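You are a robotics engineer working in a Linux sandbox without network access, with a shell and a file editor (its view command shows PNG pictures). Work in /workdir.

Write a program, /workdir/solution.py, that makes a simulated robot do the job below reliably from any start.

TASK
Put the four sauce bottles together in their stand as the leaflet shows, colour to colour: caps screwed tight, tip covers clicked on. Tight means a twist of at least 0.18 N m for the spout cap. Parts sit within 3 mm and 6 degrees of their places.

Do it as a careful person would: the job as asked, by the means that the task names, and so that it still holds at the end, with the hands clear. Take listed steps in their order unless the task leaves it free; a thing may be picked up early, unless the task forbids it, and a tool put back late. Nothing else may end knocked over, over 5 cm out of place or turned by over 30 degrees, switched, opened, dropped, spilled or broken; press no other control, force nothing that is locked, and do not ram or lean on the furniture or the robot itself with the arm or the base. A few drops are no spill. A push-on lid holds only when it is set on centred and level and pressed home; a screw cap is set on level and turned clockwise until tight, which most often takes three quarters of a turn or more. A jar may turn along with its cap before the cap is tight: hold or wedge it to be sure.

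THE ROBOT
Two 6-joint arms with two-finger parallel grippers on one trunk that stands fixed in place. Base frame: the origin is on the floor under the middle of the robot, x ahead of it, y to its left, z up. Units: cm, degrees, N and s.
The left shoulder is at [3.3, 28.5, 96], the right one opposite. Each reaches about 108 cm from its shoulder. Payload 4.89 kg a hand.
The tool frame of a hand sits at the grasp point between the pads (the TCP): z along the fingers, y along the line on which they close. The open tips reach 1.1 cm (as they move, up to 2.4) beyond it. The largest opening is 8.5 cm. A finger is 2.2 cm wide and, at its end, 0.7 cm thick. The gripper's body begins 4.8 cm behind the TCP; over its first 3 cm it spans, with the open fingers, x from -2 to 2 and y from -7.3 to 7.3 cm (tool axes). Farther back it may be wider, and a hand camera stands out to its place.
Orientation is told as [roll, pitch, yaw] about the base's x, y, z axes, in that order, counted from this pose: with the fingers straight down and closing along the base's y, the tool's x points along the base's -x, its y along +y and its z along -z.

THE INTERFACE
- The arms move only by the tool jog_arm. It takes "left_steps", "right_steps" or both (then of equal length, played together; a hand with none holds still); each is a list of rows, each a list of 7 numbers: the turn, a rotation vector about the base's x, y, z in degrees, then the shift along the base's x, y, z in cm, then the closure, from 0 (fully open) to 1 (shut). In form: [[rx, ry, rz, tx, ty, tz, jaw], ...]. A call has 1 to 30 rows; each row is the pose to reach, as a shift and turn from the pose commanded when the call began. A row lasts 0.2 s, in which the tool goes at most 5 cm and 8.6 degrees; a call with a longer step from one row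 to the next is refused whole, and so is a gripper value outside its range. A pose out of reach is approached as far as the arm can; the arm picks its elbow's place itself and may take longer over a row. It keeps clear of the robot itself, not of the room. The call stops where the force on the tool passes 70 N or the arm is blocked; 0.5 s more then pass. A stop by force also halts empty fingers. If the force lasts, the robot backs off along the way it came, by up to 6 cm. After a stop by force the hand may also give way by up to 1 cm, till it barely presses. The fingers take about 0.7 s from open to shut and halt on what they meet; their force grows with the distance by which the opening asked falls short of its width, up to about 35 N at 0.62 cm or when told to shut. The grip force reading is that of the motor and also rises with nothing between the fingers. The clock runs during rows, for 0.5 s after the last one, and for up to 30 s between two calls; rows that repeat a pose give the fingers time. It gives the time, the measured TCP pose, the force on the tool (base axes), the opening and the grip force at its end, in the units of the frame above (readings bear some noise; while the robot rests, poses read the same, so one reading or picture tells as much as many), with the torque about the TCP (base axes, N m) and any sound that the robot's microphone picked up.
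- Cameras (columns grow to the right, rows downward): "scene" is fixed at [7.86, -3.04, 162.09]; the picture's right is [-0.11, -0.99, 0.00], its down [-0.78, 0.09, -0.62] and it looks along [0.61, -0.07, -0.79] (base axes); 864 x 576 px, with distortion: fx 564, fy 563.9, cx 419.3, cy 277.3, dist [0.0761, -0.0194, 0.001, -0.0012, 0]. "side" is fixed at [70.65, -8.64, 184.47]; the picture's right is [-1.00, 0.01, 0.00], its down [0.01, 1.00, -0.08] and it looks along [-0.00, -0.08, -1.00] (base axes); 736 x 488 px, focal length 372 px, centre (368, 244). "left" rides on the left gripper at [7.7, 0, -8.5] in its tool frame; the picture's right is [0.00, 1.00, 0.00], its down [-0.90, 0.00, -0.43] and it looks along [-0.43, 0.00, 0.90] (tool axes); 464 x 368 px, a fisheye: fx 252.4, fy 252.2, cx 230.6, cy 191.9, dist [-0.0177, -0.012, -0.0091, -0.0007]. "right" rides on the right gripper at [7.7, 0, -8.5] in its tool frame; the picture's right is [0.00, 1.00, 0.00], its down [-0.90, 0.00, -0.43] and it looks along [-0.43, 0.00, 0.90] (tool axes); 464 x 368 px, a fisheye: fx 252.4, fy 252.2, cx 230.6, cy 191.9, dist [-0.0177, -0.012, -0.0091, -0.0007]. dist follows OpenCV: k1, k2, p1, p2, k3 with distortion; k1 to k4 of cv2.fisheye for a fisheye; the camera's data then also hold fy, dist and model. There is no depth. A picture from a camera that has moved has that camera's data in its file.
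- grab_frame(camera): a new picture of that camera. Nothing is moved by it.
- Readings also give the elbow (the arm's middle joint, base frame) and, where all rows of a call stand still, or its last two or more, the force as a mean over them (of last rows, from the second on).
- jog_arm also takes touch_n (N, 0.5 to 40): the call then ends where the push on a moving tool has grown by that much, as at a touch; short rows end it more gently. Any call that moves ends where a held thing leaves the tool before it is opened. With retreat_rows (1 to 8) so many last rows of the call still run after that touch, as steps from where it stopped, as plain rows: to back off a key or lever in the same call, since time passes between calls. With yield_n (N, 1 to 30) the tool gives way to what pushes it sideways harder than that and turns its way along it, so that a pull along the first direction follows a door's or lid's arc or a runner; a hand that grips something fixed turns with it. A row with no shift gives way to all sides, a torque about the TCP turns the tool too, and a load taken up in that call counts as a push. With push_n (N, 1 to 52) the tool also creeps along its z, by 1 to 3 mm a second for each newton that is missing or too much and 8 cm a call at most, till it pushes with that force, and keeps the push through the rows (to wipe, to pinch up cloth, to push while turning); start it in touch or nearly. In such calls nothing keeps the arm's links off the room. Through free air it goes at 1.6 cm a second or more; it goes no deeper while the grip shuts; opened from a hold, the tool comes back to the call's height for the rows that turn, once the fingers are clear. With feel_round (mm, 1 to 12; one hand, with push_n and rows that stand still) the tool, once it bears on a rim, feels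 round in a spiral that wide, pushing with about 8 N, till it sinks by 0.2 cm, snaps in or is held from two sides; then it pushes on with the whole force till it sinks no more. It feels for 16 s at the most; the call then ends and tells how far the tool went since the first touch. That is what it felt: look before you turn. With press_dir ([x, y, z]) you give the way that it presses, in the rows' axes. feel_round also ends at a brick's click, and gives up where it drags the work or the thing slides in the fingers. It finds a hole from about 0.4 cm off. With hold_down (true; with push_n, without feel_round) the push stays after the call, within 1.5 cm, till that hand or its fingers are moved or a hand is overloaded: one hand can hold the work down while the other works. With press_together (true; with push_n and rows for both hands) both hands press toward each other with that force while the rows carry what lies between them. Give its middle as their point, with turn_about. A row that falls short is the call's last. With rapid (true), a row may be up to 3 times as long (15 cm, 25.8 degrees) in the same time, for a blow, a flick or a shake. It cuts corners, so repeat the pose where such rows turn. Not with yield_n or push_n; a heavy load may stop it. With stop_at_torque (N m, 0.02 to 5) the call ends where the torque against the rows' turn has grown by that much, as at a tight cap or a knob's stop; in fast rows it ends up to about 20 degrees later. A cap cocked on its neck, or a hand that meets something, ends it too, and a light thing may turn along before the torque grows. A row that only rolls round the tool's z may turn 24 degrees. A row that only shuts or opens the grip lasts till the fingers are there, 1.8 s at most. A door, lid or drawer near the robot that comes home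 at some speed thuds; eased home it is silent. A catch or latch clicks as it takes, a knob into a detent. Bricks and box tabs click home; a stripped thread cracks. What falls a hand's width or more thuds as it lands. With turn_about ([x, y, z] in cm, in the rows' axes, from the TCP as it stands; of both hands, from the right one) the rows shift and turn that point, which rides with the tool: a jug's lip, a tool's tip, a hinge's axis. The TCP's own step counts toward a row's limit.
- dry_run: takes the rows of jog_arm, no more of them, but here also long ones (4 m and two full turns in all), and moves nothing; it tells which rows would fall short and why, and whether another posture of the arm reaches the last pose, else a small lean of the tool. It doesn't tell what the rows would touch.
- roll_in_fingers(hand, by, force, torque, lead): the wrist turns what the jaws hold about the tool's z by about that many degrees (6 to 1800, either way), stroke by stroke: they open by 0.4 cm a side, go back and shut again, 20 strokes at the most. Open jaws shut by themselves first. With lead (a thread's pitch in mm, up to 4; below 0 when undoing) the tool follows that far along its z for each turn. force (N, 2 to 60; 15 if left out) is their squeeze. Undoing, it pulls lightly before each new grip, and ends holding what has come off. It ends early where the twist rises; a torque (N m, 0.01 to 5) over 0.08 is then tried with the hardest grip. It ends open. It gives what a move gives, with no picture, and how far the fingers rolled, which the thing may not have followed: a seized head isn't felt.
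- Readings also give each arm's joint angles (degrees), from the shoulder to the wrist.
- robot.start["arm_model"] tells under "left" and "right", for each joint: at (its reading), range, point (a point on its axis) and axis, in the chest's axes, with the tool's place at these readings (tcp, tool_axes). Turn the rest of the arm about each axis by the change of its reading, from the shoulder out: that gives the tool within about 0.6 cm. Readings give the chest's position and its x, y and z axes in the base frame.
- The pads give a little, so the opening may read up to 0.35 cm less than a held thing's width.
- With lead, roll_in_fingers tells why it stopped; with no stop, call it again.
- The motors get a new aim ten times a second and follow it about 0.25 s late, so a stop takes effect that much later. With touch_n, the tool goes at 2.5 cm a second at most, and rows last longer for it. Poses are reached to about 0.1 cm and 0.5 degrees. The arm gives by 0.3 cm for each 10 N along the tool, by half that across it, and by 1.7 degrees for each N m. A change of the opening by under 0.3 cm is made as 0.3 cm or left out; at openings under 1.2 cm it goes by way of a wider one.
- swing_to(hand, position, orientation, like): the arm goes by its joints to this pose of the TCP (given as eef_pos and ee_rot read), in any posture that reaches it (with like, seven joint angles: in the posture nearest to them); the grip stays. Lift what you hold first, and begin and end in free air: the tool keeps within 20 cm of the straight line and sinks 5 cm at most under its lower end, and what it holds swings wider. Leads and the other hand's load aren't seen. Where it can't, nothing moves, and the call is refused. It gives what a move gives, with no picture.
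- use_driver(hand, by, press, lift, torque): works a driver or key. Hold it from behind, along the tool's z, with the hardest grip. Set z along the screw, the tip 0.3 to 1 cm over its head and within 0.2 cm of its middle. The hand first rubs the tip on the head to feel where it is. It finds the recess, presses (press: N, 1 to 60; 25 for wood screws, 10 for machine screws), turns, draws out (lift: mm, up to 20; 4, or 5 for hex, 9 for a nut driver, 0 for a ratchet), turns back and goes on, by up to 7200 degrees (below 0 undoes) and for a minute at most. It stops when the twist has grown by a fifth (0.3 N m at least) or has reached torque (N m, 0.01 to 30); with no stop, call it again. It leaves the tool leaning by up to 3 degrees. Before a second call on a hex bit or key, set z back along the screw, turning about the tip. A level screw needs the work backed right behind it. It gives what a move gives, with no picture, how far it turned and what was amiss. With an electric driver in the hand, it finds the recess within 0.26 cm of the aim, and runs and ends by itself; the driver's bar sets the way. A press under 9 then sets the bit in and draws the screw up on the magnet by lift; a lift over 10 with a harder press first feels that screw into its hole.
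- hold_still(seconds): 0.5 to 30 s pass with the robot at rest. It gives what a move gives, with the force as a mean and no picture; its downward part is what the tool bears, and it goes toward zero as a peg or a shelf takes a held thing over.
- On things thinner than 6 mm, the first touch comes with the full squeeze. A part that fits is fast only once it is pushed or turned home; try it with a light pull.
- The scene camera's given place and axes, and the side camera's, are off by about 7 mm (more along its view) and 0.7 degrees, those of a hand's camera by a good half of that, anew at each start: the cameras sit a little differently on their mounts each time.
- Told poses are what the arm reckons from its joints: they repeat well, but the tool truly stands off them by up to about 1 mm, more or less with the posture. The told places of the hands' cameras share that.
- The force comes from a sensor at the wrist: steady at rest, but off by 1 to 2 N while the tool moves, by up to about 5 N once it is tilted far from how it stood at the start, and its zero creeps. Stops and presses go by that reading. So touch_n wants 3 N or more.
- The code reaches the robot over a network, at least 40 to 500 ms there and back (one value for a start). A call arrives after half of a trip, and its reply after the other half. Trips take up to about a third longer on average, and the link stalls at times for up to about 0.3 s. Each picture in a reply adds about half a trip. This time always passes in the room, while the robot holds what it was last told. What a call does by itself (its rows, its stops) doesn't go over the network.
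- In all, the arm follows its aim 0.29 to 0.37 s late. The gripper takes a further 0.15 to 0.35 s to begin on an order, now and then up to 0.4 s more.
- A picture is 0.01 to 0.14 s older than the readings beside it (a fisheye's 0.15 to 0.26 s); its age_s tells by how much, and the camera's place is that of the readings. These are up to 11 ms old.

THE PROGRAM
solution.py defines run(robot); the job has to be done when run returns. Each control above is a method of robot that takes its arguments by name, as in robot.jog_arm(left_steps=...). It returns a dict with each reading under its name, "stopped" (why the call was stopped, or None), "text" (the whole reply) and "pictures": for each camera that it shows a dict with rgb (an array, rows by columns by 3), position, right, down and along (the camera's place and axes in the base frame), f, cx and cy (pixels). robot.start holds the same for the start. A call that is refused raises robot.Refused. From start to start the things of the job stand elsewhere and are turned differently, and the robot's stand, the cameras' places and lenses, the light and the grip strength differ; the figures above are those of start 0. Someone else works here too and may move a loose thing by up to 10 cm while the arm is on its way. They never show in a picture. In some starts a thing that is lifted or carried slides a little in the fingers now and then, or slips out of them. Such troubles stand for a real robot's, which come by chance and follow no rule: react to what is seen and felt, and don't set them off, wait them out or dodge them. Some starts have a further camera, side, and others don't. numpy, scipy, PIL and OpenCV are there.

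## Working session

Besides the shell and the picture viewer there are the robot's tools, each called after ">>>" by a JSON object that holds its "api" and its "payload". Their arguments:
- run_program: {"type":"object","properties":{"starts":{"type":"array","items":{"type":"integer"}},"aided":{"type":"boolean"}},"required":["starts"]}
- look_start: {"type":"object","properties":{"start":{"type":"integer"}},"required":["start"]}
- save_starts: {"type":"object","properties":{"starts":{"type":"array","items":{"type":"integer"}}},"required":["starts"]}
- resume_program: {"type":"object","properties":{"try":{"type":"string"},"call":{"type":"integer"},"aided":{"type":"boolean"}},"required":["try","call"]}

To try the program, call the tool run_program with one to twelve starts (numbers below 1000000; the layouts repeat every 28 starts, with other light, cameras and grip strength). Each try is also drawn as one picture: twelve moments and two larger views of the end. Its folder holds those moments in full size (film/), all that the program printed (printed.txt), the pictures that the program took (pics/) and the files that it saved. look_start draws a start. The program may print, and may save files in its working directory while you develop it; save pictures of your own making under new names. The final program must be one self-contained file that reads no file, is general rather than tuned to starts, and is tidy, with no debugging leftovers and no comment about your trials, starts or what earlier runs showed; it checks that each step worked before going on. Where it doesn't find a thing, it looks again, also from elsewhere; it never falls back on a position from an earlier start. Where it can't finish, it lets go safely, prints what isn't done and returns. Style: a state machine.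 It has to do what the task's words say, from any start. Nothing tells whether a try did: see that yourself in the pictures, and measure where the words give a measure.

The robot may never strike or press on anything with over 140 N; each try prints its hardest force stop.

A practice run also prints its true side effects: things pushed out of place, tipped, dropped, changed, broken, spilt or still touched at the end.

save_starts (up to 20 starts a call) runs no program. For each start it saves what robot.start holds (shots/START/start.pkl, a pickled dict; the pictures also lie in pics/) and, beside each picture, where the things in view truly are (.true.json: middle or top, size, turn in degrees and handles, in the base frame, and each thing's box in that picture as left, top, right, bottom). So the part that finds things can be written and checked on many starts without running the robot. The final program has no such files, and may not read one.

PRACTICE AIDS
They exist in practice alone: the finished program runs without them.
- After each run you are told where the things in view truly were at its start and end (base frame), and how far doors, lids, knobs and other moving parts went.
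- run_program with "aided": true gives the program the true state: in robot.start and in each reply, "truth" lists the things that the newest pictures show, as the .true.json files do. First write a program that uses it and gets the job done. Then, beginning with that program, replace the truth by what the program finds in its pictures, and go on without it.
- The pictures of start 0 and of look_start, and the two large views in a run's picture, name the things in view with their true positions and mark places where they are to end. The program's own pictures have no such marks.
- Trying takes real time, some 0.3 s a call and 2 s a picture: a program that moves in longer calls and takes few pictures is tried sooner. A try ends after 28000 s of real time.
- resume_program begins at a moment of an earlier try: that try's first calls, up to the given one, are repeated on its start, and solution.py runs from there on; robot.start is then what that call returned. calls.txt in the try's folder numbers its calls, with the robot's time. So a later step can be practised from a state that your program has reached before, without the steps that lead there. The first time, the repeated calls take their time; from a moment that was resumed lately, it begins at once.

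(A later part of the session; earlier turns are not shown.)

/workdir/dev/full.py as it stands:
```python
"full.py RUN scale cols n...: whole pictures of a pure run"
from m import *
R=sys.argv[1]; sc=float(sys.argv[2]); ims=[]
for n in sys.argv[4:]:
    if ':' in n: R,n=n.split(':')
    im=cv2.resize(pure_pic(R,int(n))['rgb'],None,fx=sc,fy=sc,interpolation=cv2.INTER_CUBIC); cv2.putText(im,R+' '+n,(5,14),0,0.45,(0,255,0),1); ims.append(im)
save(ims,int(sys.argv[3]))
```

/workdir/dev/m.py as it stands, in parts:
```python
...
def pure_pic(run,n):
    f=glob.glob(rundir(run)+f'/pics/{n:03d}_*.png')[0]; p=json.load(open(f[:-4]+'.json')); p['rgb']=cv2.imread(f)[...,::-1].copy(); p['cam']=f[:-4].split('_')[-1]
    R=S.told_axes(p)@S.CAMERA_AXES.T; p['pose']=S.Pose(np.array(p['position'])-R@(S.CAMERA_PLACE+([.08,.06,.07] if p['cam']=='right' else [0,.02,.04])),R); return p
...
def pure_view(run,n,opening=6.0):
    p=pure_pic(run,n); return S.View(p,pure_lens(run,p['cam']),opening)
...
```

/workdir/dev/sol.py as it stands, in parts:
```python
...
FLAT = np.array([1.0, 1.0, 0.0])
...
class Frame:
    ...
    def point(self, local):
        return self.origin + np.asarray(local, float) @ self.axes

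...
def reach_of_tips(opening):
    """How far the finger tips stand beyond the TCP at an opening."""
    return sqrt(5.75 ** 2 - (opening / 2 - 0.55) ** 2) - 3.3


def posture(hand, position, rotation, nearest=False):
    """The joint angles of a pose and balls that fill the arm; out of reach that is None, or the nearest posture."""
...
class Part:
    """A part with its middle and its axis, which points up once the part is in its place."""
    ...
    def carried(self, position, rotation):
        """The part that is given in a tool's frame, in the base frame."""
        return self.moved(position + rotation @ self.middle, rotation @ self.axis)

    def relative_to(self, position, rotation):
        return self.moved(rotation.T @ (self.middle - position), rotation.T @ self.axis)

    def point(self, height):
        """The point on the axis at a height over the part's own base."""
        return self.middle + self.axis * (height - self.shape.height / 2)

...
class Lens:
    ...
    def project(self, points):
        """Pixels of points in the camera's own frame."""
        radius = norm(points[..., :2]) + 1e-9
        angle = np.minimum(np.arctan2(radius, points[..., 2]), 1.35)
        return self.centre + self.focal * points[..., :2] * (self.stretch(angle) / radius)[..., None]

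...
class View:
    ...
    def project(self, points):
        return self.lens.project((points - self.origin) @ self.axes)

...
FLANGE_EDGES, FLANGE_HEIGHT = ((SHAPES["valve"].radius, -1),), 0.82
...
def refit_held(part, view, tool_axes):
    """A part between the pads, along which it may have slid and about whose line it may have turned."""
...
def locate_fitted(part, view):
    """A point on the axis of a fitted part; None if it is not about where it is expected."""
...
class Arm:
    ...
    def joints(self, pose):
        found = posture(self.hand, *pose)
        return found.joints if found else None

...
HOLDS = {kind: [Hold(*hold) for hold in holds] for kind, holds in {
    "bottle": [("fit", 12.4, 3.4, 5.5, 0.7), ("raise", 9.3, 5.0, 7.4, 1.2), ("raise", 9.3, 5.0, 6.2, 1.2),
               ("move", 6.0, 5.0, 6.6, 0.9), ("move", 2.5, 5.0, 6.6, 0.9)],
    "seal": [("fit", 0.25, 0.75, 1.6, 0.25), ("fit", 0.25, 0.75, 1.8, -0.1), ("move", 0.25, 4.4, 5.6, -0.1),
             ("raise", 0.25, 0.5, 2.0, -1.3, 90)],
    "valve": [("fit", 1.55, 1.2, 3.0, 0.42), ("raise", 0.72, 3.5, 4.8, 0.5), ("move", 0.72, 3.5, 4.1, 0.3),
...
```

View /workdir/tmp/a.png

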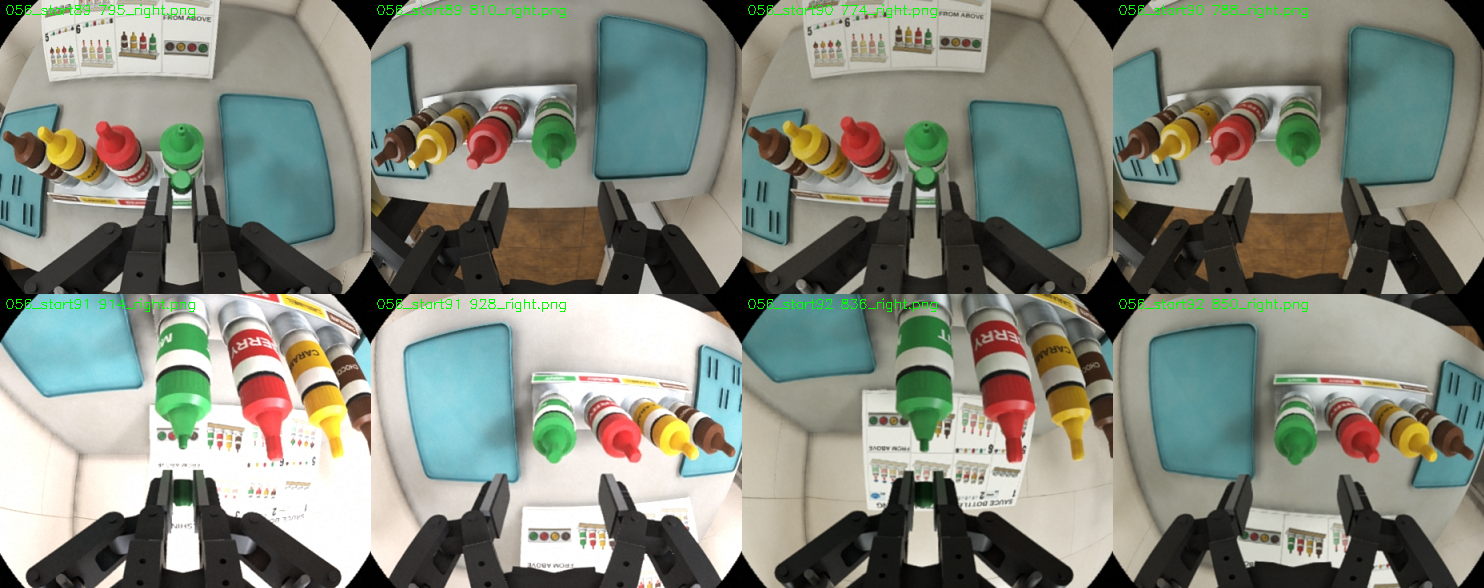

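```bash
cd /workdir/dev; cat ../runs/056_start92/printed.txt | head; grep -n "" ../runs/056_start92/calls.txt | sed -n '330,560p' | cut -c1-130 | awk '{printf "%s | ", $0} END {print ""}' | sed 's/jog_arm/J/g; s/right_steps/R/g' | cut -c1-9000; ls ../runs/056_start92/pics | grep png | tr '\n' ' '
```

```text
Setback in set_on: the red cap does not go into its seat.
The brown cap is tight at 0.38 N m.
The yellow cap is tight at 0.36 N m.
The red cap is tight at 0.33 N m.
The green cap is tight at 0.34 N m.
All four bottles are put together.
330:330 755.7 s J | 331:331 757.0 s J | 332:332 759.6 s J | 333:333 762.7 s J | 334:334 764.9 s J | 335:335 766.8 s J | 336:336 768.7 s J | 337:337 768.9 s grab_frame | 338:338 774.1 s J | 339:339 776.0 s J | 340:340 776.2 s grab_frame | 341:341 781.9 s J | 342:342 782.1 s grab_frame | 343:343 784.9 s J | 344:344 785.1 s grab_frame | 345:345 787.5 s J | 346:346 788.8 s J | 347:347 791.7 s J | 348:348 793.9 s J | 349:349 795.6 s J | 350:350 801.1 s J | 351:351 804.4 s J | 352:352 806.9 s J | 353:353 810.0 s J | 354:354 812.0 s J | 355:355 813.7 s J | 356:356 818.9 s J | 357:357 821.0 s J | 358:358 821.2 s grab_frame | 359:359 825.2 s J | 360:360 825.4 s grab_frame | 361:361 827.8 s J | 362:362 830.7 s J | 363:363 832.8 s J | 364:364 834.5 s J | 365:365 839.9 s J | 366:366 842.2 s J | 367:367 844.7 s J | 368:368 847.6 s J | 369:369 849.5 s J | 370:370 851.3 s J | 371:371 856.7 s J | 372:372 856.9 s grab_frame | 373:373 859.2 s J | 374:374 859.4 s grab_frame | 375:375 861.5 s J | 376:376 862.8 s J | 377:377 865.7 s J | 378:378 867.8 s J | 379:379 869.5 s J | 380:380 874.9 s J | 381:381 876.0 s J | 382:382 876.2 s grab_frame | 383:383 878.0 s J | 384:384 879.3 s J | 385:385 881.0 s J | 386:386 884.1 s J | 387:387 887.6 s J | 388:388 890.0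 s J | 389:389 891.3 s J | 390:390 896.2 s J | 391:391 897.5 s J | 392:392 899.6 s J | 393:393 904.6 s J | 394:394 906.9 s J | 395:395 908.2 s J | 396:396 913.2 s J | 397:397 914.5 s J | 398:398 917.1 s J | 399:399 922.0 s J | 400:400 924.3 s J | 401:401 925.6 s J | 402:402 930.6 s J | 403:403 931.9 s J | 404:404 934.0 s J | 405:405 939.0 s J | 406:406 941.3 s J | 407:407 942.6 s J | 408:408 945.7 s J | 409:409 947.0 s J | 410:410 948.4 s J | 411:411 951.0 s J | 412:412 954.1 s J | 413:413 956.8 s J | 414:414 958.7 s J | 415:415 960.6 s J | 416:416 960.9 s grab_frame | 417:417 966.8 s J | 418:418 969.9 s J | 419:419 970.1 s grab_frame | 420:420 974.7 s J | 421:421 974.9 s grab_frame | 422:422 978.9 s J | 423:423 981.5 s J | 424:424 983.2 s J | 425:425 988.5 s J | 426:426 989.6 s J | 427:427 992.1 s J | 428:428 995.2 s J | 429:429 997.1 s J | 430:430 998.8 s J | 431:431 1003.4 s J | 432:432 1003.6 s grab_frame | 433:433 1005.9 s J | 434:434 1006.1 s grab_frame | 435:435 1008.1 s J | 436:436 1011.1 s J | 437:437 1013.6 s J | 438:438 1015.4 s J | 439:439 1019.8 s J | 440:440 1020.1 s grab_frame | 441:441 1021.8 s J | 442:442 1023.5 s J | 443:443 1026.2 s J | 444:444 1027.5 s J | 445:445 1028.9 s J | 446:446 1031.2 s J | 447:447 1032.5 s J | 448:448 1033.8 s J | 449:449 1035.1 s J | 450:450 1037.4 s J | 451:451 1038.7 s J | 452:452 1040.0 s J | 453:453 1041.3 s J | 454:454 1043.5 s J | 455:455 1044.8 s J | 456:456 1046.2 s J | 457:457 1048.5 s J | 458:458 1049.8 s J | 459:459 1051.1 s J | 460:460 1052.4 s J | 461:461 1054.6 s J | 462:462 1055.9 s J | 463:463 1057.2 s J | 464:464 1059.7 s J | 465:465 1061.0 s J | 466:466 1062.3 s J | 467:467 1064.5 s J | 468:468 1065.8 s J | 469:469 1067.1 s J | 470:470 1069.3 s J | 471:471 1070.6 s J | 472:472 1072.0 s J | 473:473 1074.2 s J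 | 474:474 1075.5 s J | 475:475 1076.8 s J | 476:476 1079.0 s J | 477:477 1080.3 s J | 478:478 1081.7 s J | 479:479 1083.0 s J | 480:480 1085.3 s J | 481:481 1086.6 s J | 482:482 1087.9 s J | 483:483 1089.2 s J | 484:484 1091.4 s J | 485:485 1092.7 s J | 486:486 1094.2 s J | 487:487 1095.8 s J | 488:488 1101.2 s J | 489:489 1103.7 s J | 490:490 1106.8 s J | 491:491 1108.9 s J | 492:492 1110.6 s J | 493:493 1115.7 s J | 494:494 1118.5 s J | 495:495 1118.7 s grab_frame | 496:496 1123.8 s J | 497:497 1126.3 s J | 498:498 1126.5 s grab_frame | 499:499 1128.9 s J | 500:500 1129.1 s grab_frame | 501:501 1131.2 s J | 502:502 1134.2 s J | 503:503 1137.0 s J | 504:504 1138.7 s J | 505:505 1142.9 s J | 506:506 1143.2 s grab_frame | 507:507 1144.9 s J | 508:508 1146.6 s J | 509:509 1149.3 s J | 510:510 1150.6 s J | 511:511 1151.9 s J | 512:512 1154.0 s J | 513:513 1155.3 s J | 514:514 1156.6 s J | 515:515 1158.8 s J | 516:516 1160.1 s J | 517:517 1161.4 s J | 518:518 1164.1 s J | 519:519 1167.7 s J | 520:520 1170.0 s J | 521:521 1171.3 s J | 522:522 1176.2 s J | 523:523 1177.5 s J | 524:524 1179.7 s J | 525:525 1184.6 s J | 526:526 1187.3 s J | 527:527 1188.7 s J | 528:528 1193.6 s J | 529:529 1194.9 s J | 530:530 1196.2 s J | 531:531 1198.1 s J | 532:532 1203.1 s J | 533:533 1205.6 s J | 534:534 1206.9 s J | 535:535 1211.9 s J | 536:536 1213.2 s J | 537:537 1215.8 s J | 538:538 1220.7 s J | 539:539 1223.2 s J | 540:540 1224.5 s J | 541:541 1227.6 s J | 542:542 1228.9 s J | 543:543 1231.0 s J | 544:544 1234.3 s J | 545:545 1237.3 s J | 546:546 1239.2 s J | 547:547 1241.1 s J | 548:548 1241.3 s grab_frame | 549:549 1246.7 s J | 550:550 1248.8 s J | 551:551 1249.0 s grab_frame | 552:552 1254.2 s J | 553:553 1255.9 s J | 554:554 1256.1 s grab_frame | 555:555 1258.8 s J | 556:556 1259.0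 s grab_frame | 557:557 1262.7 s J | 558:558 1265.3 s J | 559:559 1267.0 s J | 560:560 1270.9 s J | 
000_left.png 000_right.png 000_scene.png 000_side.png 006_left.png 009_left.png 011_left.png 018_right.png 020_right.png 023_right.png 025_right.png 028_right.png 030_right.png 037_right.png 045_right.png 052_left.png 055_left.png 063_left.png 072_left.png 079_right.png 081_right.png 089_right.png 097_right.png 099_right.png 102_right.png 109_right.png 116_right.png 118_right.png 121_right.png 127_right.png 140_right.png 142_right.png 145_right.png 154_right.png 166_right.png 168_right.png 170_right.png 177_right.png 194_right.png 196_right.png 198_right.png 200_right.png 202_right.png 209_right.png 222_right.png 224_right.png 226_right.png 233_right.png 241_right.png 243_right.png 245_right.png 251_right.png 259_right.png 261_right.png 263_right.png 269_right.png 277_right.png 284_left.png 286_left.png 291_left.png 299_left.png 305_right.png 308_right.png 323_right.png 325_right.png 339_right.png 341_right.png 348_right.png 383_right.png 387_right.png 389_right.png 391_right.png 406_right.png 408_right.png 420_right.png 422_right.png 431_right.png 467_right.png 470_right.png 472_right.png 483_right.png 485_right.png 492_right.png 549_right.png 552_right.png 554_right.png 560_right.png 604_right.png 607_right.png 610_right.png 612_right.png 617_right.png 650_right.png 656_left.png 673_left.png 690_left.png 714_left.png 736_right.png 739_right.png 746_right.png 748_right.png 762_right.png 765_right.png 768_right.png 776_right.png 778_right.png 791_right.png 794_right.png 798_right.png 806_right.png 808_right.png 822_right.png 825_right.png 827_right.png 834_right.png 836_right.png 850_right.png 
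```

```bash
cd /workdir/dev; ./py full.py 056_start92 1.0 3 472 485 492 554 560 617
```

```text
(no output)
```

View /workdir/tmp/a.png

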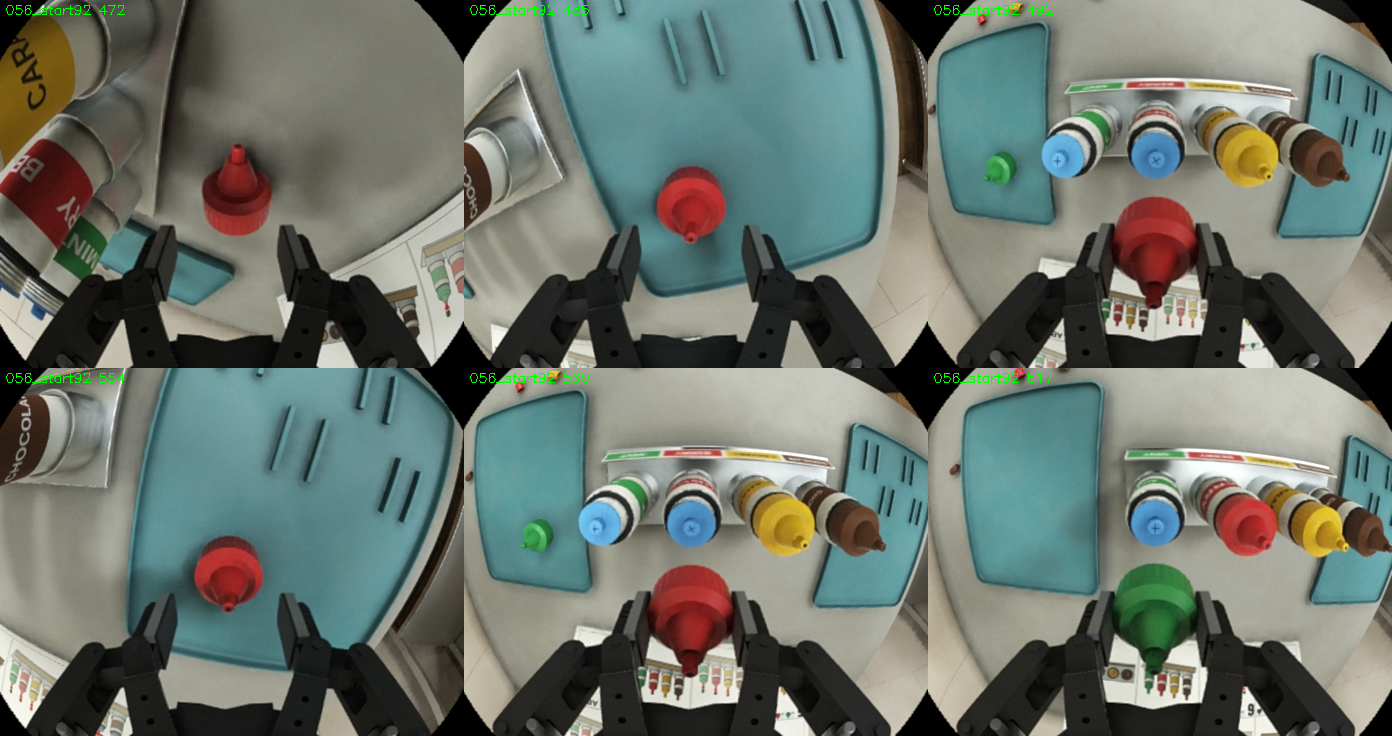

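```bash
cd /workdir/dev; grep -n "def pure_" -A14 m.py | head -60; grep -n "def refit_held" -A32 sol.py; grep -n "def locate_fitted" -A30 sol.py
```

```text
45:def pure_pic(run,n):
46-    f=glob.glob(rundir(run)+f'/pics/{n:03d}_*.png')[0]; p=json.load(open(f[:-4]+'.json')); p['rgb']=cv2.imread(f)[...,::-1].copy(); p['cam']=f[:-4].split('_')[-1]
47-    R=S.told_axes(p)@S.CAMERA_AXES.T; p['pose']=S.Pose(np.array(p['position'])-R@(S.CAMERA_PLACE+([.08,.06,.07] if p['cam']=='right' else [0,.02,.04])),R); return p
48-@functools.lru_cache(None)
49:def pure_lens(run,cam):
50-    ns=[int(os.path.basename(f)[:3]) for f in sorted(glob.glob(rundir(run)+f'/pics/???_{cam}.png'))][1:5 if cam=='right' else 4]; P=[pure_pic(run,n) for n in ns]
51-    l=S.Lens(P[0]); l.calibrate(P,[p['pose'] for p in P]); return l
52:def pure_entry(run,n,opening,**more):
53-    p=pure_pic(run,n); h=p['cam']; l=pure_lens(run,h)
54-    return dict(tag=f'{run[-2:]} {n}',run=run,n=n,cam=h,pic=p,mount=(l.mount,l.white,l.offset),read={h+'_eef_pos':p['pose'].position,h+'_ee_rot':S.Rotation.from_matrix(p['pose'].rotation@S.FINGERS_DOWN).as_euler('xyz',degrees=True),h+'_opening':opening},**more)
55:def pure_view(run,n,opening=6.0):
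56-    p=pure_pic(run,n); return S.View(p,pure_lens(run,p['cam']),opening)
57:def pure_room(run):
58-    from collections import Counter
59-    ns=sorted(int(os.path.basename(f).split('_')[0]) for f in glob.glob(rundir(run)+'/pics/*.png'))[:12]; ns=[n for n in ns if n][:7]
60-    vs=[pure_view(run,n,8.53) for n in ns]; room=S.Room(); found=S.find_stand(vs)
61-    room.table,room.table_width=S.find_table(vs,found[0]); room.leaflet=S.find_leaflet(vs,room.table,room.table_width)
62-    room.trays=S.find_trays(vs,room); room.stand,room.order=found
63-    for kind in S.SEATS:
64-        for c,n in Counter(S.colour_of(kind,x) for x in S.SAUCES).items(): room.loose+=S.detect(vs,room,kind,c,n)
65-    room.ribs=[S.Frame(S.at_height(p.middle,72),room.table.yaw) for p in room.loose if p.kind=='seal']
66-    return room
1203:def refit_held_seal(seal, view, tool_axes):
1204-    """A seal that is held by its cord, as it was taken or else turned about that point."""
1205-    lever = tool_axes[:, 1] * SEAL_OFFSET * np.sign((seal.middle - view.origin) @ tool_axes[:, 1])
1206-
1207-    def poses(changes):
1208-        turns = Rotation.from_rotvec(changes[:, 3:] @ tool_axes.T[:2], degrees=True)
1209-        return seal.middle - lever + turns.apply(lever) + changes[:, :3] @ tool_axes.T, turns.apply(seal.axis)
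1210-
1211-    return fit_seal([view], [(poses, (0.6, 0.3, 0, 0, 0), 1.0), (poses, (0.8, 0.04, 0.7, 25, 25), 0.88)])
1212-
1213-
1214-def find_mouth(views, expected):
1215-    """The middle of a standing bottle's mouth; None if it is not about where it is expected."""
1216-    centre, score = fit_ring(views, expected, MOUTH_EDGES, 1.0)
1217-    return centre if score > 0.1 else None
1218-
1219-
1220-def find_flange(views, valve):
1221-    """The middle of a fitted valve's flange; None if it is not about where it is expected."""
1222-    centre, score = fit_ring(views, valve.point(FLANGE_HEIGHT), FLANGE_EDGES, 1.0, "chroma", 2.0)
1223-    return centre if score > 0.15 else None
1224-
1225-
1226-def refit(part, views, room):
1227-    """A loose part as close pictures show it; None if it is not there."""
1228-    if part.kind == "seal":
1229-        return refit_seal(part, views, room)
1230-    if part.kind == "bottle" and part.tilt < 10:
1231-        mouth = find_mouth(views, part.top)
1232-        if mouth is not None:
1233-            return part.moved(at_height(mouth, part.middle[2]))
1234-    if part.lowest > CUP_RIM:
1235-        return fit_expected(part, views, close_to(part, 0.5, 12.0))
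--
1243:def refit_held(part, view, tool_axes):
1244-    """A part between the pads, along which it may have slid and about whose line it may have turned."""
1245-    if part.kind == "seal":
1246-        return refit_held_seal(part, view, tool_axes)
1247-    sight = unit(part.middle - view.origin)
1248-    steady = close_to(part, (0.12, 0.04, 0.02), (1.5, 0.7, 1.5),
1249-                      np.array([np.cross(tool_axes[:, 1], sight), tool_axes[:, 1], sight]).T)
1250-    slid = close_to(part, (0.3, 0.04, 0.7), (15.0, 0.7, 15.0), tool_axes, UNLIKELY)
1251-    if part.kind == "bottle":
1252-        return fit_expected(part, [view], steady, slid)
1253-    sights, guesses = outlines(part, part.point(BULK[part.kind]), [view]), [(part, steady), (part, slid)]
1254-    guesses += [(adjust(part, sights, expected, INNER_WEIGHT).part, expected) for expected in (steady, slid) if sights]
1255-    fits = filter(None, (snap(guess, [view], expected) for guess, expected in guesses))
1256-    seen, _, error = min(fits, key=lambda fit: fit.cost, default=Fit(part, np.inf, np.inf))
1257-    if error > 1.3 or coverage(seen, [view]) < LEAST_COVERAGE[part.kind]:
1258-        return None
1259-    return seen.moved(seen.middle, -seen.axis) if part.kind == "cover" and doubt(seen, [view]) > 0 else seen
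1260-
1261-
1262-def locate_fitted(part, view):
1263-    """A point on the axis of a fitted part; None if it is not about where it is expected."""
1264-    if part.kind == "bottle":
1265-        return find_mouth([view], part.top)
1266-    if part.kind == "seal":
1267-        seen = refit_seal(part, [view], None)
1268-        return seen.middle if seen and seen.middle[2] - part.middle[2] < 0.55 else None
1269-    if part.kind == "valve":
1270-        return find_flange([view], part)
1271-    if part.kind == "cap":
1272-        head = Part("head", part.colour, part.middle - UP * SEAL_CORD)
1273-        seen = fit_expected(head, [view], close_to(head, (0.5, 0.5, 0.02), 0.3))
1274-        return seen and seen.middle
1275-    return part.middle if coverage(part, [view]) > 0.4 else None
1262:def locate_fitted(part, view):
1263-    """A point on the axis of a fitted part; None if it is not about where it is expected."""
1264-    if part.kind == "bottle":
1265-        return find_mouth([view], part.top)
1266-    if part.kind == "seal":
1267-        seen = refit_seal(part, [view], None)
1268-        return seen.middle if seen and seen.middle[2] - part.middle[2] < 0.55 else None
1269-    if part.kind == "valve":
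1270-        return find_flange([view], part)
1271-    if part.kind == "cap":
1272-        head = Part("head", part.colour, part.middle - UP * SEAL_CORD)
1273-        seen = fit_expected(head, [view], close_to(head, (0.5, 0.5, 0.02), 0.3))
1274-        return seen and seen.middle
1275-    return part.middle if coverage(part, [view]) > 0.4 else None
1276-
1277-
1278-def detect(views, room, kind, colour, count):
1279-    """Up to count loose parts of a kind and colour that are not known yet."""
1280-    if kind == "seal":
1281-        found = count == 1 and find_stray_seal(views, room) or find_seals(views, room)
1282-    elif kind == "bottle":
1283-        found = [bottle for bottle in find_bottles(views, room) if bottle.colour == colour]
1284-    else:
1285-        found = []
1286-    found = [part for part in found if all(norm(part.middle - other.middle) > 3 for other in room.parts)]
1287-    return found[:count] if found or kind == "seal" else find_parts(views, room, kind, colour, count)
1288-
1289-
1290-# --------------------------------------------------------------------------- moving the arms
1291-
1292-PARKED = {"right": Pose(np.array([30.0, -55.0, 112.0]), aim(0)), "left": Pose(np.array([30.0, 55.0, 112.0]), aim(0))}
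```

```bash
cd /workdir/dev; cat > /workdir/tmp/c2.py <<'E'
import sys; sys.path.insert(0,'/workdir/dev')
from m import *
from sol import *
np.set_printoptions(precision=2,suppress=True)
run='056_start92'
for n,c,xy in ((348,'brown',(60.9,3.4)),(431,'yellow',(66.3,-1.3)),(492,'red',(71.6,-6.0)),(560,'red',(71.6,-6.0)),(617,'green',(77.1,-10.45))):
    v=pure_view(run,n,4.45); p=pure_pic(run,n)['pose']
    hold=HOLDS['cap'][0]
    held=Part('cap',c,[0,0,reach_of_tips(4.5)-hold.depth+hold.height-2.75],[0,0,-1])
    l=refit_held(held.carried(*p),v,p.rotation).relative_to(*p)
    valve=Part('valve','blue',[*xy,73+12.35+0.975])
    pt=locate_fitted(valve,v)
    print(n,c,'held',l.middle-held.middle,'tilt',np.degrees(l.axis[:2]),'valve-truth (tool axes)',((pt-valve.middle)*FLAT)@p.rotation,'lean',round(p.lean,1),posture('right',*p).joints.round())
E
./py /workdir/tmp/c2.py
```

```text
348 brown held [-0.01 -0.   -0.  ] tilt [-0.35 -0.1 ] valve-truth (tool axes) [0.06 0.05 0.  ] lean 0.3 [ 30.  37.  71. 107.  90. -20.]
431 yellow held [-0.01 -0.   -0.  ] tilt [0.41 0.11] valve-truth (tool axes) [ 0.04  0.06 -0.  ] lean 0.2 [ 24.  39.  67. 106.  90. -25.]
492 red held [-0.04 -0.01 -0.03] tilt [-0.18 -0.1 ] valve-truth (tool axes) [-0.25  0.12  0.  ] lean 0.2 [ 20.  42.  62. 104.  90. -30.]
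560 red held [-0.05 -0.   -0.04] tilt [-0.1   0.02] valve-truth (tool axes) [-0.32  0.04 -0.  ] lean 0.3 [ 20.  42.  61. 103.  90. -30.]
617 green held [0.02 0.   0.03] tilt [0.24 0.06] valve-truth (tool axes) [ 0.03 -0.    0.  ] lean 0.5 [ 15.  46.  54.  99.  90. -34.]
```

```bash
cd /workdir/dev; grep -n "FLANGE" sol.py; grep -n "def fit_ring" -A32 sol.py; grep -n "class View" -A75 sol.py | grep -n "def \|chroma"; cat > /workdir/tmp/c3.py <<'E'
import sys; sys.path.insert(0,'/workdir/dev')
from m import *
from sol import *
run='056_start92'; T=[]
for n,c,xy in ((431,'yellow',(66.3,-1.3)),(492,'red',(71.6,-6.0)),(560,'red',(71.6,-6.0)),(277,'red',(71.6,-6.0))):
    v=pure_view(run,n,4.45); P=pure_pic(run,n)
    valve=Part('valve','blue',[*xy,73+12.35+0.975])
    pt=locate_fitted(valve,v); print(n,pt-valve.point(FLANGE_HEIGHT))
    c0=v.project(valve.middle[None])[0].round().astype(int); K=4; H=45
    im=cv2.resize(P['rgb'][c0[1]-H:c0[1]+H,c0[0]-H:c0[0]+H],None,fx=K,fy=K,interpolation=cv2.INTER_CUBIC); raw=im.copy()
    for ctr,col in((pt,(255,0,0)),(valve.point(FLANGE_HEIGHT),(0,255,0))):
        a=np.linspace(0,6.28,40); q=v.project(ctr+1.75*np.c_[np.cos(a),np.sin(a),0*a])
        for x,y in ((q-c0+H+.5)*K): cv2.circle(im,(int(x),int(y)),1,col,-1)
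    T.append(np.vstack([raw,im]))
cv2.imwrite('/workdir/tmp/a.png',np.hstack(T)[...,::-1])
E
./py /workdir/tmp/c3.py
```

```text
1109:FLANGE_EDGES, FLANGE_HEIGHT = ((SHAPES["valve"].radius, -1),), 0.82
1222:    centre, score = fit_ring(views, valve.point(FLANGE_HEIGHT), FLANGE_EDGES, 1.0, "chroma", 2.0)
1112:def fit_ring(views, centre, edges, reach, layer="light", limit=0.6):
1113-    """The centre of level circular edges, and their contrast."""
1114-    gap = max(0.08, 1.2 * min(view.scale(centre) for view in views))
1115-    pattern = np.concatenate([ring(radius + side * gap, radius - side * gap) for radius, side in edges], 1)
1116-    frame, score = search(pattern, lambda pairs: contrast(views, pairs, layer, limit), Frame(centre, 0),
1117-                          [(reach, gap), (reach, gap), FIXED])
1118-    return frame.origin, score
1119-
1120-
1121-def cord_contrast(views, middles, axes):
1122-    """For many poses of a seal: how much darker its cord is than what lies on either side of it."""
1123-    first = unit(np.cross(axes, [1, 0, 0]))
1124-    outward = ring(1, 1, 32)[0] @ np.stack([first, np.cross(axes, first), axes], 1)
1125-    cord, total = middles[:, None] + (SEAL_RADIUS - 0.04) * outward, 0
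1126-    for view, side in product(views, (1, -1)):
1127-        aside = side * unit(np.cross(np.cross(axes[:, None], outward), cord - view.origin))
1128-        pairs = np.stack([cord + aside * (SEAL_CORD + gap) for gap in (0.11, -0.11)], 1)
1129-        total = total + contrast([view], pairs, limit=0.6)
1130-    return total / (2 * len(views))
1131-
1132-
1133-def fit_seal(views, families):
1134-    """The seal that shows best among some families of poses; None if none shows well.
1135-
1136-    Each family is a function from changes to middles and axes, the changes' reaches, and the trust in it.
1137-    """
1138-    seal, best = None, 0.2
1139-    for poses, reaches, trust in families:
1140-        found = differential_evolution(lambda changes: -trust * cord_contrast(views, *poses(changes.T)),
1141-                                       np.outer(reaches, (-1, 1)), seed=0, popsize=40, tol=0.002, recombination=0.9,
1142-                                       strategy="randtobest1bin", polish=False, vectorized=True, updating="deferred")
1143-        if -found.fun > best:
1144-            middles, axes = poses(found.x[None])
4:607-    def __init__(self, picture, lens, opening):
14:617-        self.chroma = saturation * value / 100
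18:621-            tinted = self.tints[name] & (saturation > 0.16) & (self.chroma > 0.04)
19:622-            strong = morph(tinted & (saturation > 0.3) & (self.chroma > 0.09), cv2.MORPH_OPEN, 2)
22:625-    def project(self, points):
25:628-    def rays(self, pixels):
28:631-    def under(self, mask, pixels):
32:635-    def shows(self, points, colour=None):
36:639-    def scale(self, point):
40:643-    def on_level(self, rays, z):
43:646-    def blobs(self, colour):
49:652-    def blob(self, border, reach=3):
58:661-    def silhouette(self, part):
69:672-def edge(start, end, step, count=24):
75:678-def ring(bright, dark, count=32):
431 [-0.07  0.01  0.  ]
492 [0.08 0.27 0.  ]
560 [0.17 0.27 0.  ]
277 [-0.02  0.17  0.  ]
```

View /workdir/tmp/a.png

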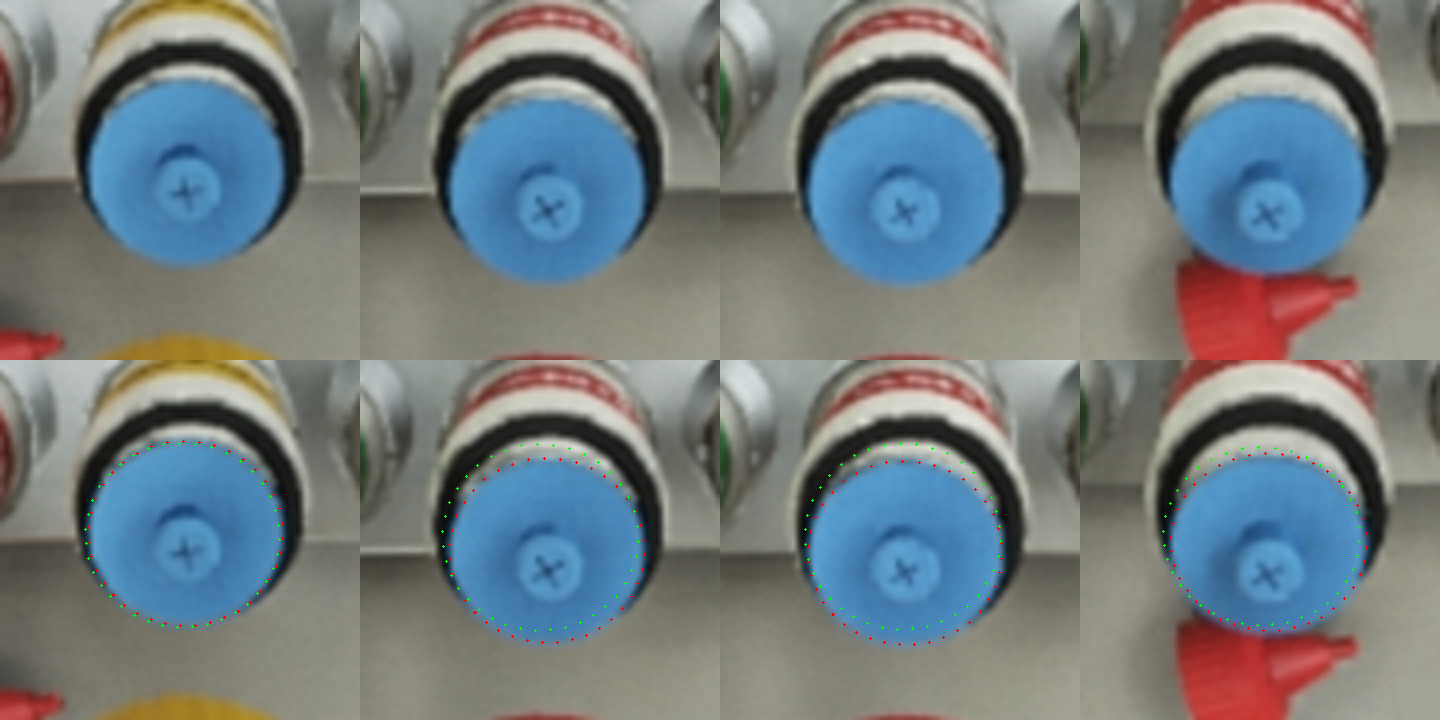

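>>> {"api": "run_program", "payload": {"starts": [93,94,95,96,97,98]}}

```text
start 93: the program ran to its end; ended at 1588 s after 703 calls; force stops 0; side effects: none; picture: runs/057_start93/film.png
truly, at the start (base frame, cm): bottle stand middle [71.7, 0.3, 74.4], turned -44.0 degrees; chocolate bottle middle [54.0, 24.8, 79.1], turned -45.0 degrees; neck seal middle [45.1, 23.0, 73.6], turned -45.0 degrees; drip valve middle [60.8, -10.3, 73.0], turned 103.0 degrees; caramel bottle middle [56.9, 32.4, 79.1], turned 144.0 degrees; neck seal middle [51.5, 16.7, 73.6], turned -45.0 degrees; drip valve middle [92.7, -19.1, 73.6], turned -42.0 degrees; berry bottle middle [76.8, 43.0, 78.5], turned -146.0 degrees; neck seal middle [43.7, 15.3, 73.6], turned -45.0 degrees; drip valve middle [80.1, 14.2, 73.0], turned 69.0 degrees; mint bottle middle [67.0, 24.3, 79.1], turned -66.0 degrees; neck seal middle [50.8, 8.9, 73.6], turned -45.0 degrees; drip valve middle [86.6, 9.3, 73.0], turned 178.0 degrees; spout cap middle [86.7, -39.9, 73.7], turned -148.0 degrees; tip cover middle [73.1, -24.7, 72.7], turned -54.0 degrees; spout cap middle [79.8, -29.3, 74.2], turned -13.0 degrees
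truly, at the end (base frame, cm): bottle stand middle [71.7, 0.3, 74.4], turned -44.0 degrees; chocolate bottle middle [64.6, 8.3, 79.5], turned 176.0 degrees; neck seal middle [69.7, 3.4, 84.4], turned 54.0 degrees; drip valve middle [69.8, 3.4, 86.3], turned -50.0 degrees; caramel bottle middle [69.8, 3.4, 79.5], turned 20.0 degrees; neck seal middle [79.9, -6.6, 84.4], turned 96.0 degrees; drip valve middle [64.6, 8.2, 86.3], turned -133.0 degrees; berry bottle middle [74.9, -1.6, 79.5], turned 47.0 degrees; neck seal middle [74.9, -1.6, 84.4], turned 121.0 degrees; drip valve middle [74.9, -1.6, 86.3], turned 3.0 degrees; mint bottle middle [79.9, -6.6, 79.5], turned -151.0 degrees; neck seal middle [64.6, 8.2, 84.4], turned -93.0 degrees; drip valve middle [79.9, -6.6, 86.3], turned 117.0 degrees; spout cap middle [64.6, 8.3, 87.4], turned 61.0 degrees; tip cover middle [64.6, 8.3, 90.2], turned -152.0 degrees; spout cap middle [69.8, 3.4, 87.4], turned 40.0 degrees
The brown cap is tight at 0.38 N m.
The yellow cap is tight at 0.37 N m.
The red cap is tight at 0.35 N m.
The green cap is tight at 0.32 N m.
All four bottles are put together.

start 94: the program ran to its end; ended at 1822 s after 800 calls; force stops 0; side effects: none; picture: runs/057_start94/film.png
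truly, at the start (base frame, cm): bottle stand middle [73.0, -14.1, 74.4], turned -45.0 degrees; chocolate bottle middle [54.0, 10.7, 79.1], turned -45.0 degrees; neck seal middle [45.1, 8.9, 73.6], turned -45.0 degrees; drip valve middle [72.3, -39.4, 73.0], turned 29.0 degrees; caramel bottle middle [40.0, -4.7, 78.5], turned -28.0 degrees; neck seal middle [51.5, 2.5, 73.6], turned -45.0 degrees; drip valve middle [94.4, -32.6, 73.6], turned -47.0 degrees; berry bottle middle [57.1, -15.1, 78.5], turned 46.0 degrees; neck seal middle [43.7, 1.1, 73.6], turned -45.0 degrees; drip valve middle [88.3, -33.5, 73.6], turned -47.0 degrees; mint bottle middle [76.1, 0.9, 78.5], turned 67.0 degrees; neck seal middle [50.8, -5.2, 73.6], turned -45.0 degrees; drip valve middle [95.0, -56.4, 73.0], turned -139.0 degrees; spout cap middle [103.6, -24.1, 75.3], turned -47.0 degrees; tip cover middle [77.7, -43.6, 72.7], turned -13.0 degrees; spout cap middle [84.2, -8.0, 74.2], turned -74.0 degrees
truly, at the end (base frame, cm): bottle stand middle [70.5, -11.2, 74.4], turned -42.0 degrees; chocolate bottle middle [63.2, -3.5, 79.5], turned -150.0 degrees; neck seal middle [63.3, -3.5, 84.4], turned -77.0 degrees; drip valve middle [68.5, -8.2, 86.3], turned -38.0 degrees; caramel bottle middle [68.5, -8.2, 79.5], turned -124.0 degrees; neck seal middle [79.1, -17.7, 84.4], turned -77.0 degrees; drip valve middle [73.7, -13.1, 86.3], turned -121.0 degrees; berry bottle middle [73.6, -13.0, 79.5], turned -59.0 degrees; neck seal middle [73.6, -13.1, 84.4], turned -74.0 degrees; drip valve middle [63.2, -3.5, 86.3], turned -122.0 degrees; mint bottle middle [79.1, -17.7, 79.5], turned -42.0 degrees; neck seal middle [68.6, -8.2, 84.4], turned -66.0 degrees; drip valve middle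 [79.0, -17.8, 86.3], turned 145.0 degrees; spout cap middle [63.2, -3.5, 87.4], turned 170.0 degrees; tip cover middle [63.2, -3.5, 90.2], turned -166.0 degrees; spout cap middle [68.5, -8.2, 87.4], turned 51.0 degrees
The brown cap is tight at 0.47 N m.
The yellow cap is tight at 0.46 N m.
The red cap is tight at 0.33 N m.
The green cap is tight at 0.39 N m.
Setback in set_aside: the red cover has slipped.
Setback in pick_up: the fingers met something on their way to the red cover.
Setback in pick_up: the fingers met something on their way to the red cover.
Setback in pick_up: the fingers met something on their way to the red cover.
Setback in pick_up: the fingers met something on their way to the red cover.
Setback in pick_up: the fingers met something on their way to the red cover.
Setback in pick_up: the fingers met something on their way to the red cover.
Setback in pick_up: the fingers met something on their way to the red cover.
Not done: cover (red).

start 95: the program ran to its end; ended at 1471 s after 709 calls; force stops 0; side effects: none; picture: runs/057_start95/film.png
truly, at the start (base frame, cm): bottle stand middle [68.7, -3.7, 74.4], turned -41.0 degrees; chocolate bottle middle [50.4, 21.3, 79.1], turned -45.0 degrees; neck seal middle [41.6, 19.5, 73.6], turned -45.0 degrees; drip valve middle [70.8, -20.0, 73.0], turned -89.0 degrees; caramel bottle middle [68.8, 16.5, 78.5], turned -58.0 degrees; neck seal middle [47.9, 13.2, 73.6], turned -45.0 degrees; drip valve middle [90.0, -24.0, 73.6], turned -45.0 degrees; berry bottle middle [56.9, 16.2, 79.1], turned -45.0 degrees; neck seal middle [40.2, 11.7, 73.6], turned -45.0 degrees; drip valve middle [98.4, -41.0, 73.0], turned -1.0 degrees; mint bottle middle [58.0, 24.3, 79.1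], turned -45.0 degrees; neck seal middle [47.2, 5.4, 73.6], turned -45.0 degrees; drip valve middle [102.4, -34.8, 73.0], turned -42.0 degrees; spout cap middle [98.9, -15.1, 75.3], turned -45.0 degrees; tip cover middle [93.3, -48.7, 72.7], turned -61.0 degrees; spout cap middle [80.8, -38.2, 74.1], turned -73.0 degrees
truly, at the end (base frame, cm): bottle stand middle [68.7, -3.7, 74.4], turned -41.0 degrees; chocolate bottle middle [61.1, 3.9, 79.5], turned 172.0 degrees; neck seal middle [61.1, 3.8, 84.4], turned 82.0 degrees; drip valve middle [66.4, -0.7, 86.3], turned 134.0 degrees; caramel bottle middle [66.5, -0.7, 79.5], turned 137.0 degrees; neck seal middle [72.0, -5.3, 84.4], turned 106.0 degrees; drip valve middle [61.1, 3.9, 86.3], turned -141.0 degrees; berry bottle middle [71.9, -5.3, 79.5], turned -149.0 degrees; neck seal middle [66.4, -0.7, 84.4], turned 45.0 degrees; drip valve middle [71.9, -5.3, 86.3], turned -59.0 degrees; mint bottle middle [77.3, -9.9, 79.5], turned -152.0 degrees; neck seal middle [77.4, -9.9, 84.4], turned -64.0 degrees; drip valve middle [77.4, -9.9, 86.3], turned -108.0 degrees; spout cap middle [61.1, 3.9, 87.4], turned 171.0 degrees; tip cover middle [61.1, 3.9, 90.2], turned -162.0 degrees; spout cap middle [66.5, -0.7, 87.4], turned 82.0 degrees
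The brown cap is tight at 0.37 N m.
The yellow cap is tight at 0.38 N m.
The red cap is tight at 0.38 N m.
The green cap is tight at 0.34 N m.
All four bottles are put together.

start 96: the program ran to its end; ended at 1552 s after 702 calls; force stops 0; side effects: none; picture: runs/057_start96/film.png
truly, at the start (base frame, cm): bottle stand middle [72.8, -7.1, 74.4], turned -45.0 degrees; chocolate bottle middle [54.0, 17.7, 79.1], turned -45.0 degrees; neck seal middle [45.1, 16.0, 73.6], turned -45.0 degrees; drip valve middle [65.3, -14.5, 73.0], turned -40.0 degrees; caramel bottle middle [66.0, 37.2, 78.5], turned 159.0 degrees; neck seal middle [51.5, 9.6, 73.6], turned -45.0 degrees; drip valve middle [93.6, -27.5, 73.6], turned -45.0 degrees; berry bottle middle [58.4, -11.4, 78.5], turned -46.0 degrees; neck seal middle [43.7, 8.2, 73.6], turned -45.0 degrees; drip valve middle [73.4, -34.1, 73.0], turned -103.0 degrees; mint bottle middle [63.0, 12.8, 79.1], turned -116.0 degrees; neck seal middle [50.8, 1.8, 73.6], turned -45.0 degrees; drip valve middle [85.5, -4.2, 73.0], turned -8.0 degrees; spout cap middle [102.4, -18.7, 75.3], turned -45.0 degrees; tip cover middle [87.3, -38.0, 73.3], turned -82.0 degrees; spout cap middle [109.5, -33.9, 73.7], turned 135.0 degrees
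truly, at the end (base frame, cm): bottle stand middle [72.8, -7.2, 74.4], turned -45.0 degrees; chocolate bottle middle [65.8, 1.0, 79.5], turned -134.0 degrees; neck seal middle [65.8, 1.0, 84.4], turned 103.0 degrees; drip valve middle [70.8, -4.0, 86.3], turned -141.0 degrees; caramel bottle middle [70.9, -4.0, 79.5], turned 87.0 degrees; neck seal middle [76.0, -9.1, 84.4], turned 106.0 degrees; drip valve middle [93.6, -27.5, 73.6], turned -45.0 degrees; berry bottle middle [75.9, -9.0, 79.5], turned -151.0 degrees; neck seal middle [79.6, -5.4, 72.9], turned 149.0 degrees; drip valve middle [75.9, -9.1, 86.3], turned -175.0 degrees; mint bottle middle [80.9, -14.1, 79.5], turned -100.0 degrees; neck seal middle [71.0, -4.0, 84.4], turned -74.0 degrees; drip valve middle [65.9, 1.0, 86.3], turned -64.0 degrees; spout cap middle [65.8, 1.0, 87.4], turned 170.0 degrees; tip cover middle [65.8, 1.0, 90.2], turned -167.0 degrees; spout cap middle [70.9, -4.0, 87.4], turned -166.0 degrees
Setback in check_fit: the black seal is not seen in its place.
Setback in hook_on: the black seal has slipped.
Setback in pick_up: the fingers have closed to 0.39 cm on the black seal.
Setback in pick_up: the fingers have closed to 0.0 cm on the black seal.
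Setback in pick_up: the fingers have closed to 0.0 cm on the black seal.
Setback in pick_up: the right arm has no free way.
Setback in pick_up: the right arm has no free way.
Setback in pick_up: the fingers have closed to 0.0 cm on the black seal.
Setback in pick_up: the fingers have closed to 0.0 cm on the black seal.
Setback in pick_up: the right arm has no free way.
The brown cap is tight at 0.48 N m.
The yellow cap is tight at 0.37 N m.
The red cap is tight at 0.32 N m.
Not done: seal (green), valve (green), cap (green), tightening of the cap (green), cover (green).

start 97: the program ran to its end; ended at 1517 s after 714 calls; force stops 0; side effects: none; picture: runs/057_start97/film.png
truly, at the start (base frame, cm): bottle stand middle [69.3, -2.4, 74.4], turned -44.0 degrees; chocolate bottle middle [50.4, 21.3, 79.1], turned -45.0 degrees; neck seal middle [41.6, 19.5, 73.6], turned -45.0 degrees; drip valve middle [78.3, -35.0, 73.0], turned -165.0 degrees; caramel bottle middle [74.1, 8.5, 78.5], turned -157.0 degrees; neck seal middle [47.9, 13.2, 73.6], turned -45.0 degrees; drip valve middle [89.7, -23.3, 73.6], turned -44.0 degrees; berry bottle middle [58.3, -10.4, 78.5], turned -38.0 degrees; neck seal middle [40.2, 11.7, 73.6], turned -45.0 degrees; drip valve middle [65.6, -23.8, 73.0], turned -162.0 degrees; mint bottle middle [52.0, 31.4, 79.1], turned -11.0 degrees; neck seal middle [47.2, 5.4, 73.6], turned -45.0 degrees; drip valve middle [89.8, -47.0, 73.0], turned -63.0 degrees; spout cap middle [70.4, -32.9, 73.7], turned -107.0 degrees; tip cover middle [88.8, -38.0, 73.3], turned -169.0 degrees; spout cap middle [97.0, -42.5, 74.2], turned -89.0 degrees
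truly, at the end (base frame, cm): bottle stand middle [69.3, -2.4, 74.4], turned -44.0 degrees; chocolate bottle middle [62.3, 5.5, 79.5], turned -152.0 degrees; neck seal middle [62.2, 5.5, 84.4], turned 118.0 degrees; drip valve middle [77.6, -9.3, 86.3], turned -44.0 degrees; caramel bottle middle [67.3, 0.6, 79.5], turned 59.0 degrees; neck seal middle [72.5, -4.4, 84.4], turned 99.0 degrees; drip valve middle [62.3, 5.5, 86.3], turned -107.0 degrees; berry bottle middle [72.4, -4.4, 79.5], turned -151.0 degrees; neck seal middle [67.3, 0.6, 84.4], turned 65.0 degrees; drip valve middle [67.3, 0.6, 86.3], turned 61.0 degrees; mint bottle middle [77.6, -9.3, 79.5], turned 178.0 degrees; neck seal middle [77.6, -9.3, 84.4], turned -114.0 degrees; drip valve middle [72.4, -4.4, 86.3], turned -144.0 degrees; spout cap middle [62.3, 5.5, 87.4], turned 45.0 degrees; tip cover middle [62.3, 5.5, 90.2], turned -150.0 degrees; spout cap middle [67.3, 0.6, 87.4], turned 33.0 degrees
Setback in pick_up: the fingers have closed to 0.0 cm on the blue valve.
The brown cap is tight at 0.39 N m.
The yellow cap is tight at 0.37 N m.
The red cap is tight at 0.34 N m.
The green cap is tight at 0.36 N m.
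All four bottles are put together.

start 98: the program ran to its end; ended at 1956 s after 841 calls; force stops 0; side effects: none; picture: runs/057_start98/film.png
truly, at the start (base frame, cm): bottle stand middle [71.8, -7.0, 74.4], turned -51.0 degrees; chocolate bottle middle [54.0, 17.7, 79.1], turned -45.0 degrees; neck seal middle [45.1, 16.0, 73.6], turned -45.0 degrees; drip valve middle [86.0, 6.1, 73.0], turned 138.0 degrees; caramel bottle middle [56.0, 26.3, 79.1], turned -45.0 degrees; neck seal middle [51.5, 9.6, 73.6], turned -45.0 degrees; drip valve middle [93.5, -27.5, 73.6], turned -45.0 degrees; berry bottle middle [55.0, -9.3, 78.5], turned -63.0 degrees; neck seal middle [43.7, 8.2, 73.6], turned -45.0 degrees; drip valve middle [72.7, -25.4, 73.0], turned 85.0 degrees; mint bottle middle [66.8, 34.1, 78.5], turned -127.0 degrees; neck seal middle [50.8, 1.8, 73.6], turned -45.0 degrees; drip valve middle [83.3, -39.4, 73.3], turned -79.0 degrees; spout cap middle [102.4, -18.7, 75.3], turned -45.0 degrees; tip cover middle [103.9, -36.9, 72.7], turned 118.0 degrees; spout cap middle [103.1, -26.5, 75.3], turned -45.0 degrees
truly, at the end (base frame, cm): bottle stand middle [71.8, -7.0, 74.4], turned -51.0 degrees; chocolate bottle middle [65.7, 1.8, 79.5], turned -129.0 degrees; neck seal middle [65.7, 1.8, 84.4], turned 128.0 degrees; drip valve middle [79.3, -14.6, 86.3], turned 47.0 degrees; caramel bottle middle [70.3, -3.8, 79.5], turned -160.0 degrees; neck seal middle [79.3, -14.7, 84.4], turned -90.0 degrees; drip valve middle [65.7, 1.8, 86.3], turned -96.0 degrees; berry bottle middle [74.6, -9.2, 79.5], turned -163.0 degrees; neck seal middle [74.5, -9.2, 84.4], turned -70.0 degrees; drip valve middle [70.2, -3.8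, 86.3], turned 15.0 degrees; mint bottle middle [79.3, -14.7, 79.5], turned 139.0 degrees; neck seal middle [70.3, -3.9, 84.4], turned -71.0 degrees; drip valve middle [74.6, -9.2, 86.3], turned 172.0 degrees; spout cap middle [65.7, 1.8, 87.4], turned 153.0 degrees; tip cover middle [65.7, 1.8, 90.2], turned -158.0 degrees; spout cap middle [70.3, -3.8, 87.4], turned 156.0 degrees
Setback in set_on: the yellow cap does not go into its seat.
The brown cap is tight at 0.35 N m.
The yellow cap is tight at 0.36 N m.
The red cap is tight at 0.33 N m.
The green cap is tight at 0.38 N m.
All four bottles are put together.
```

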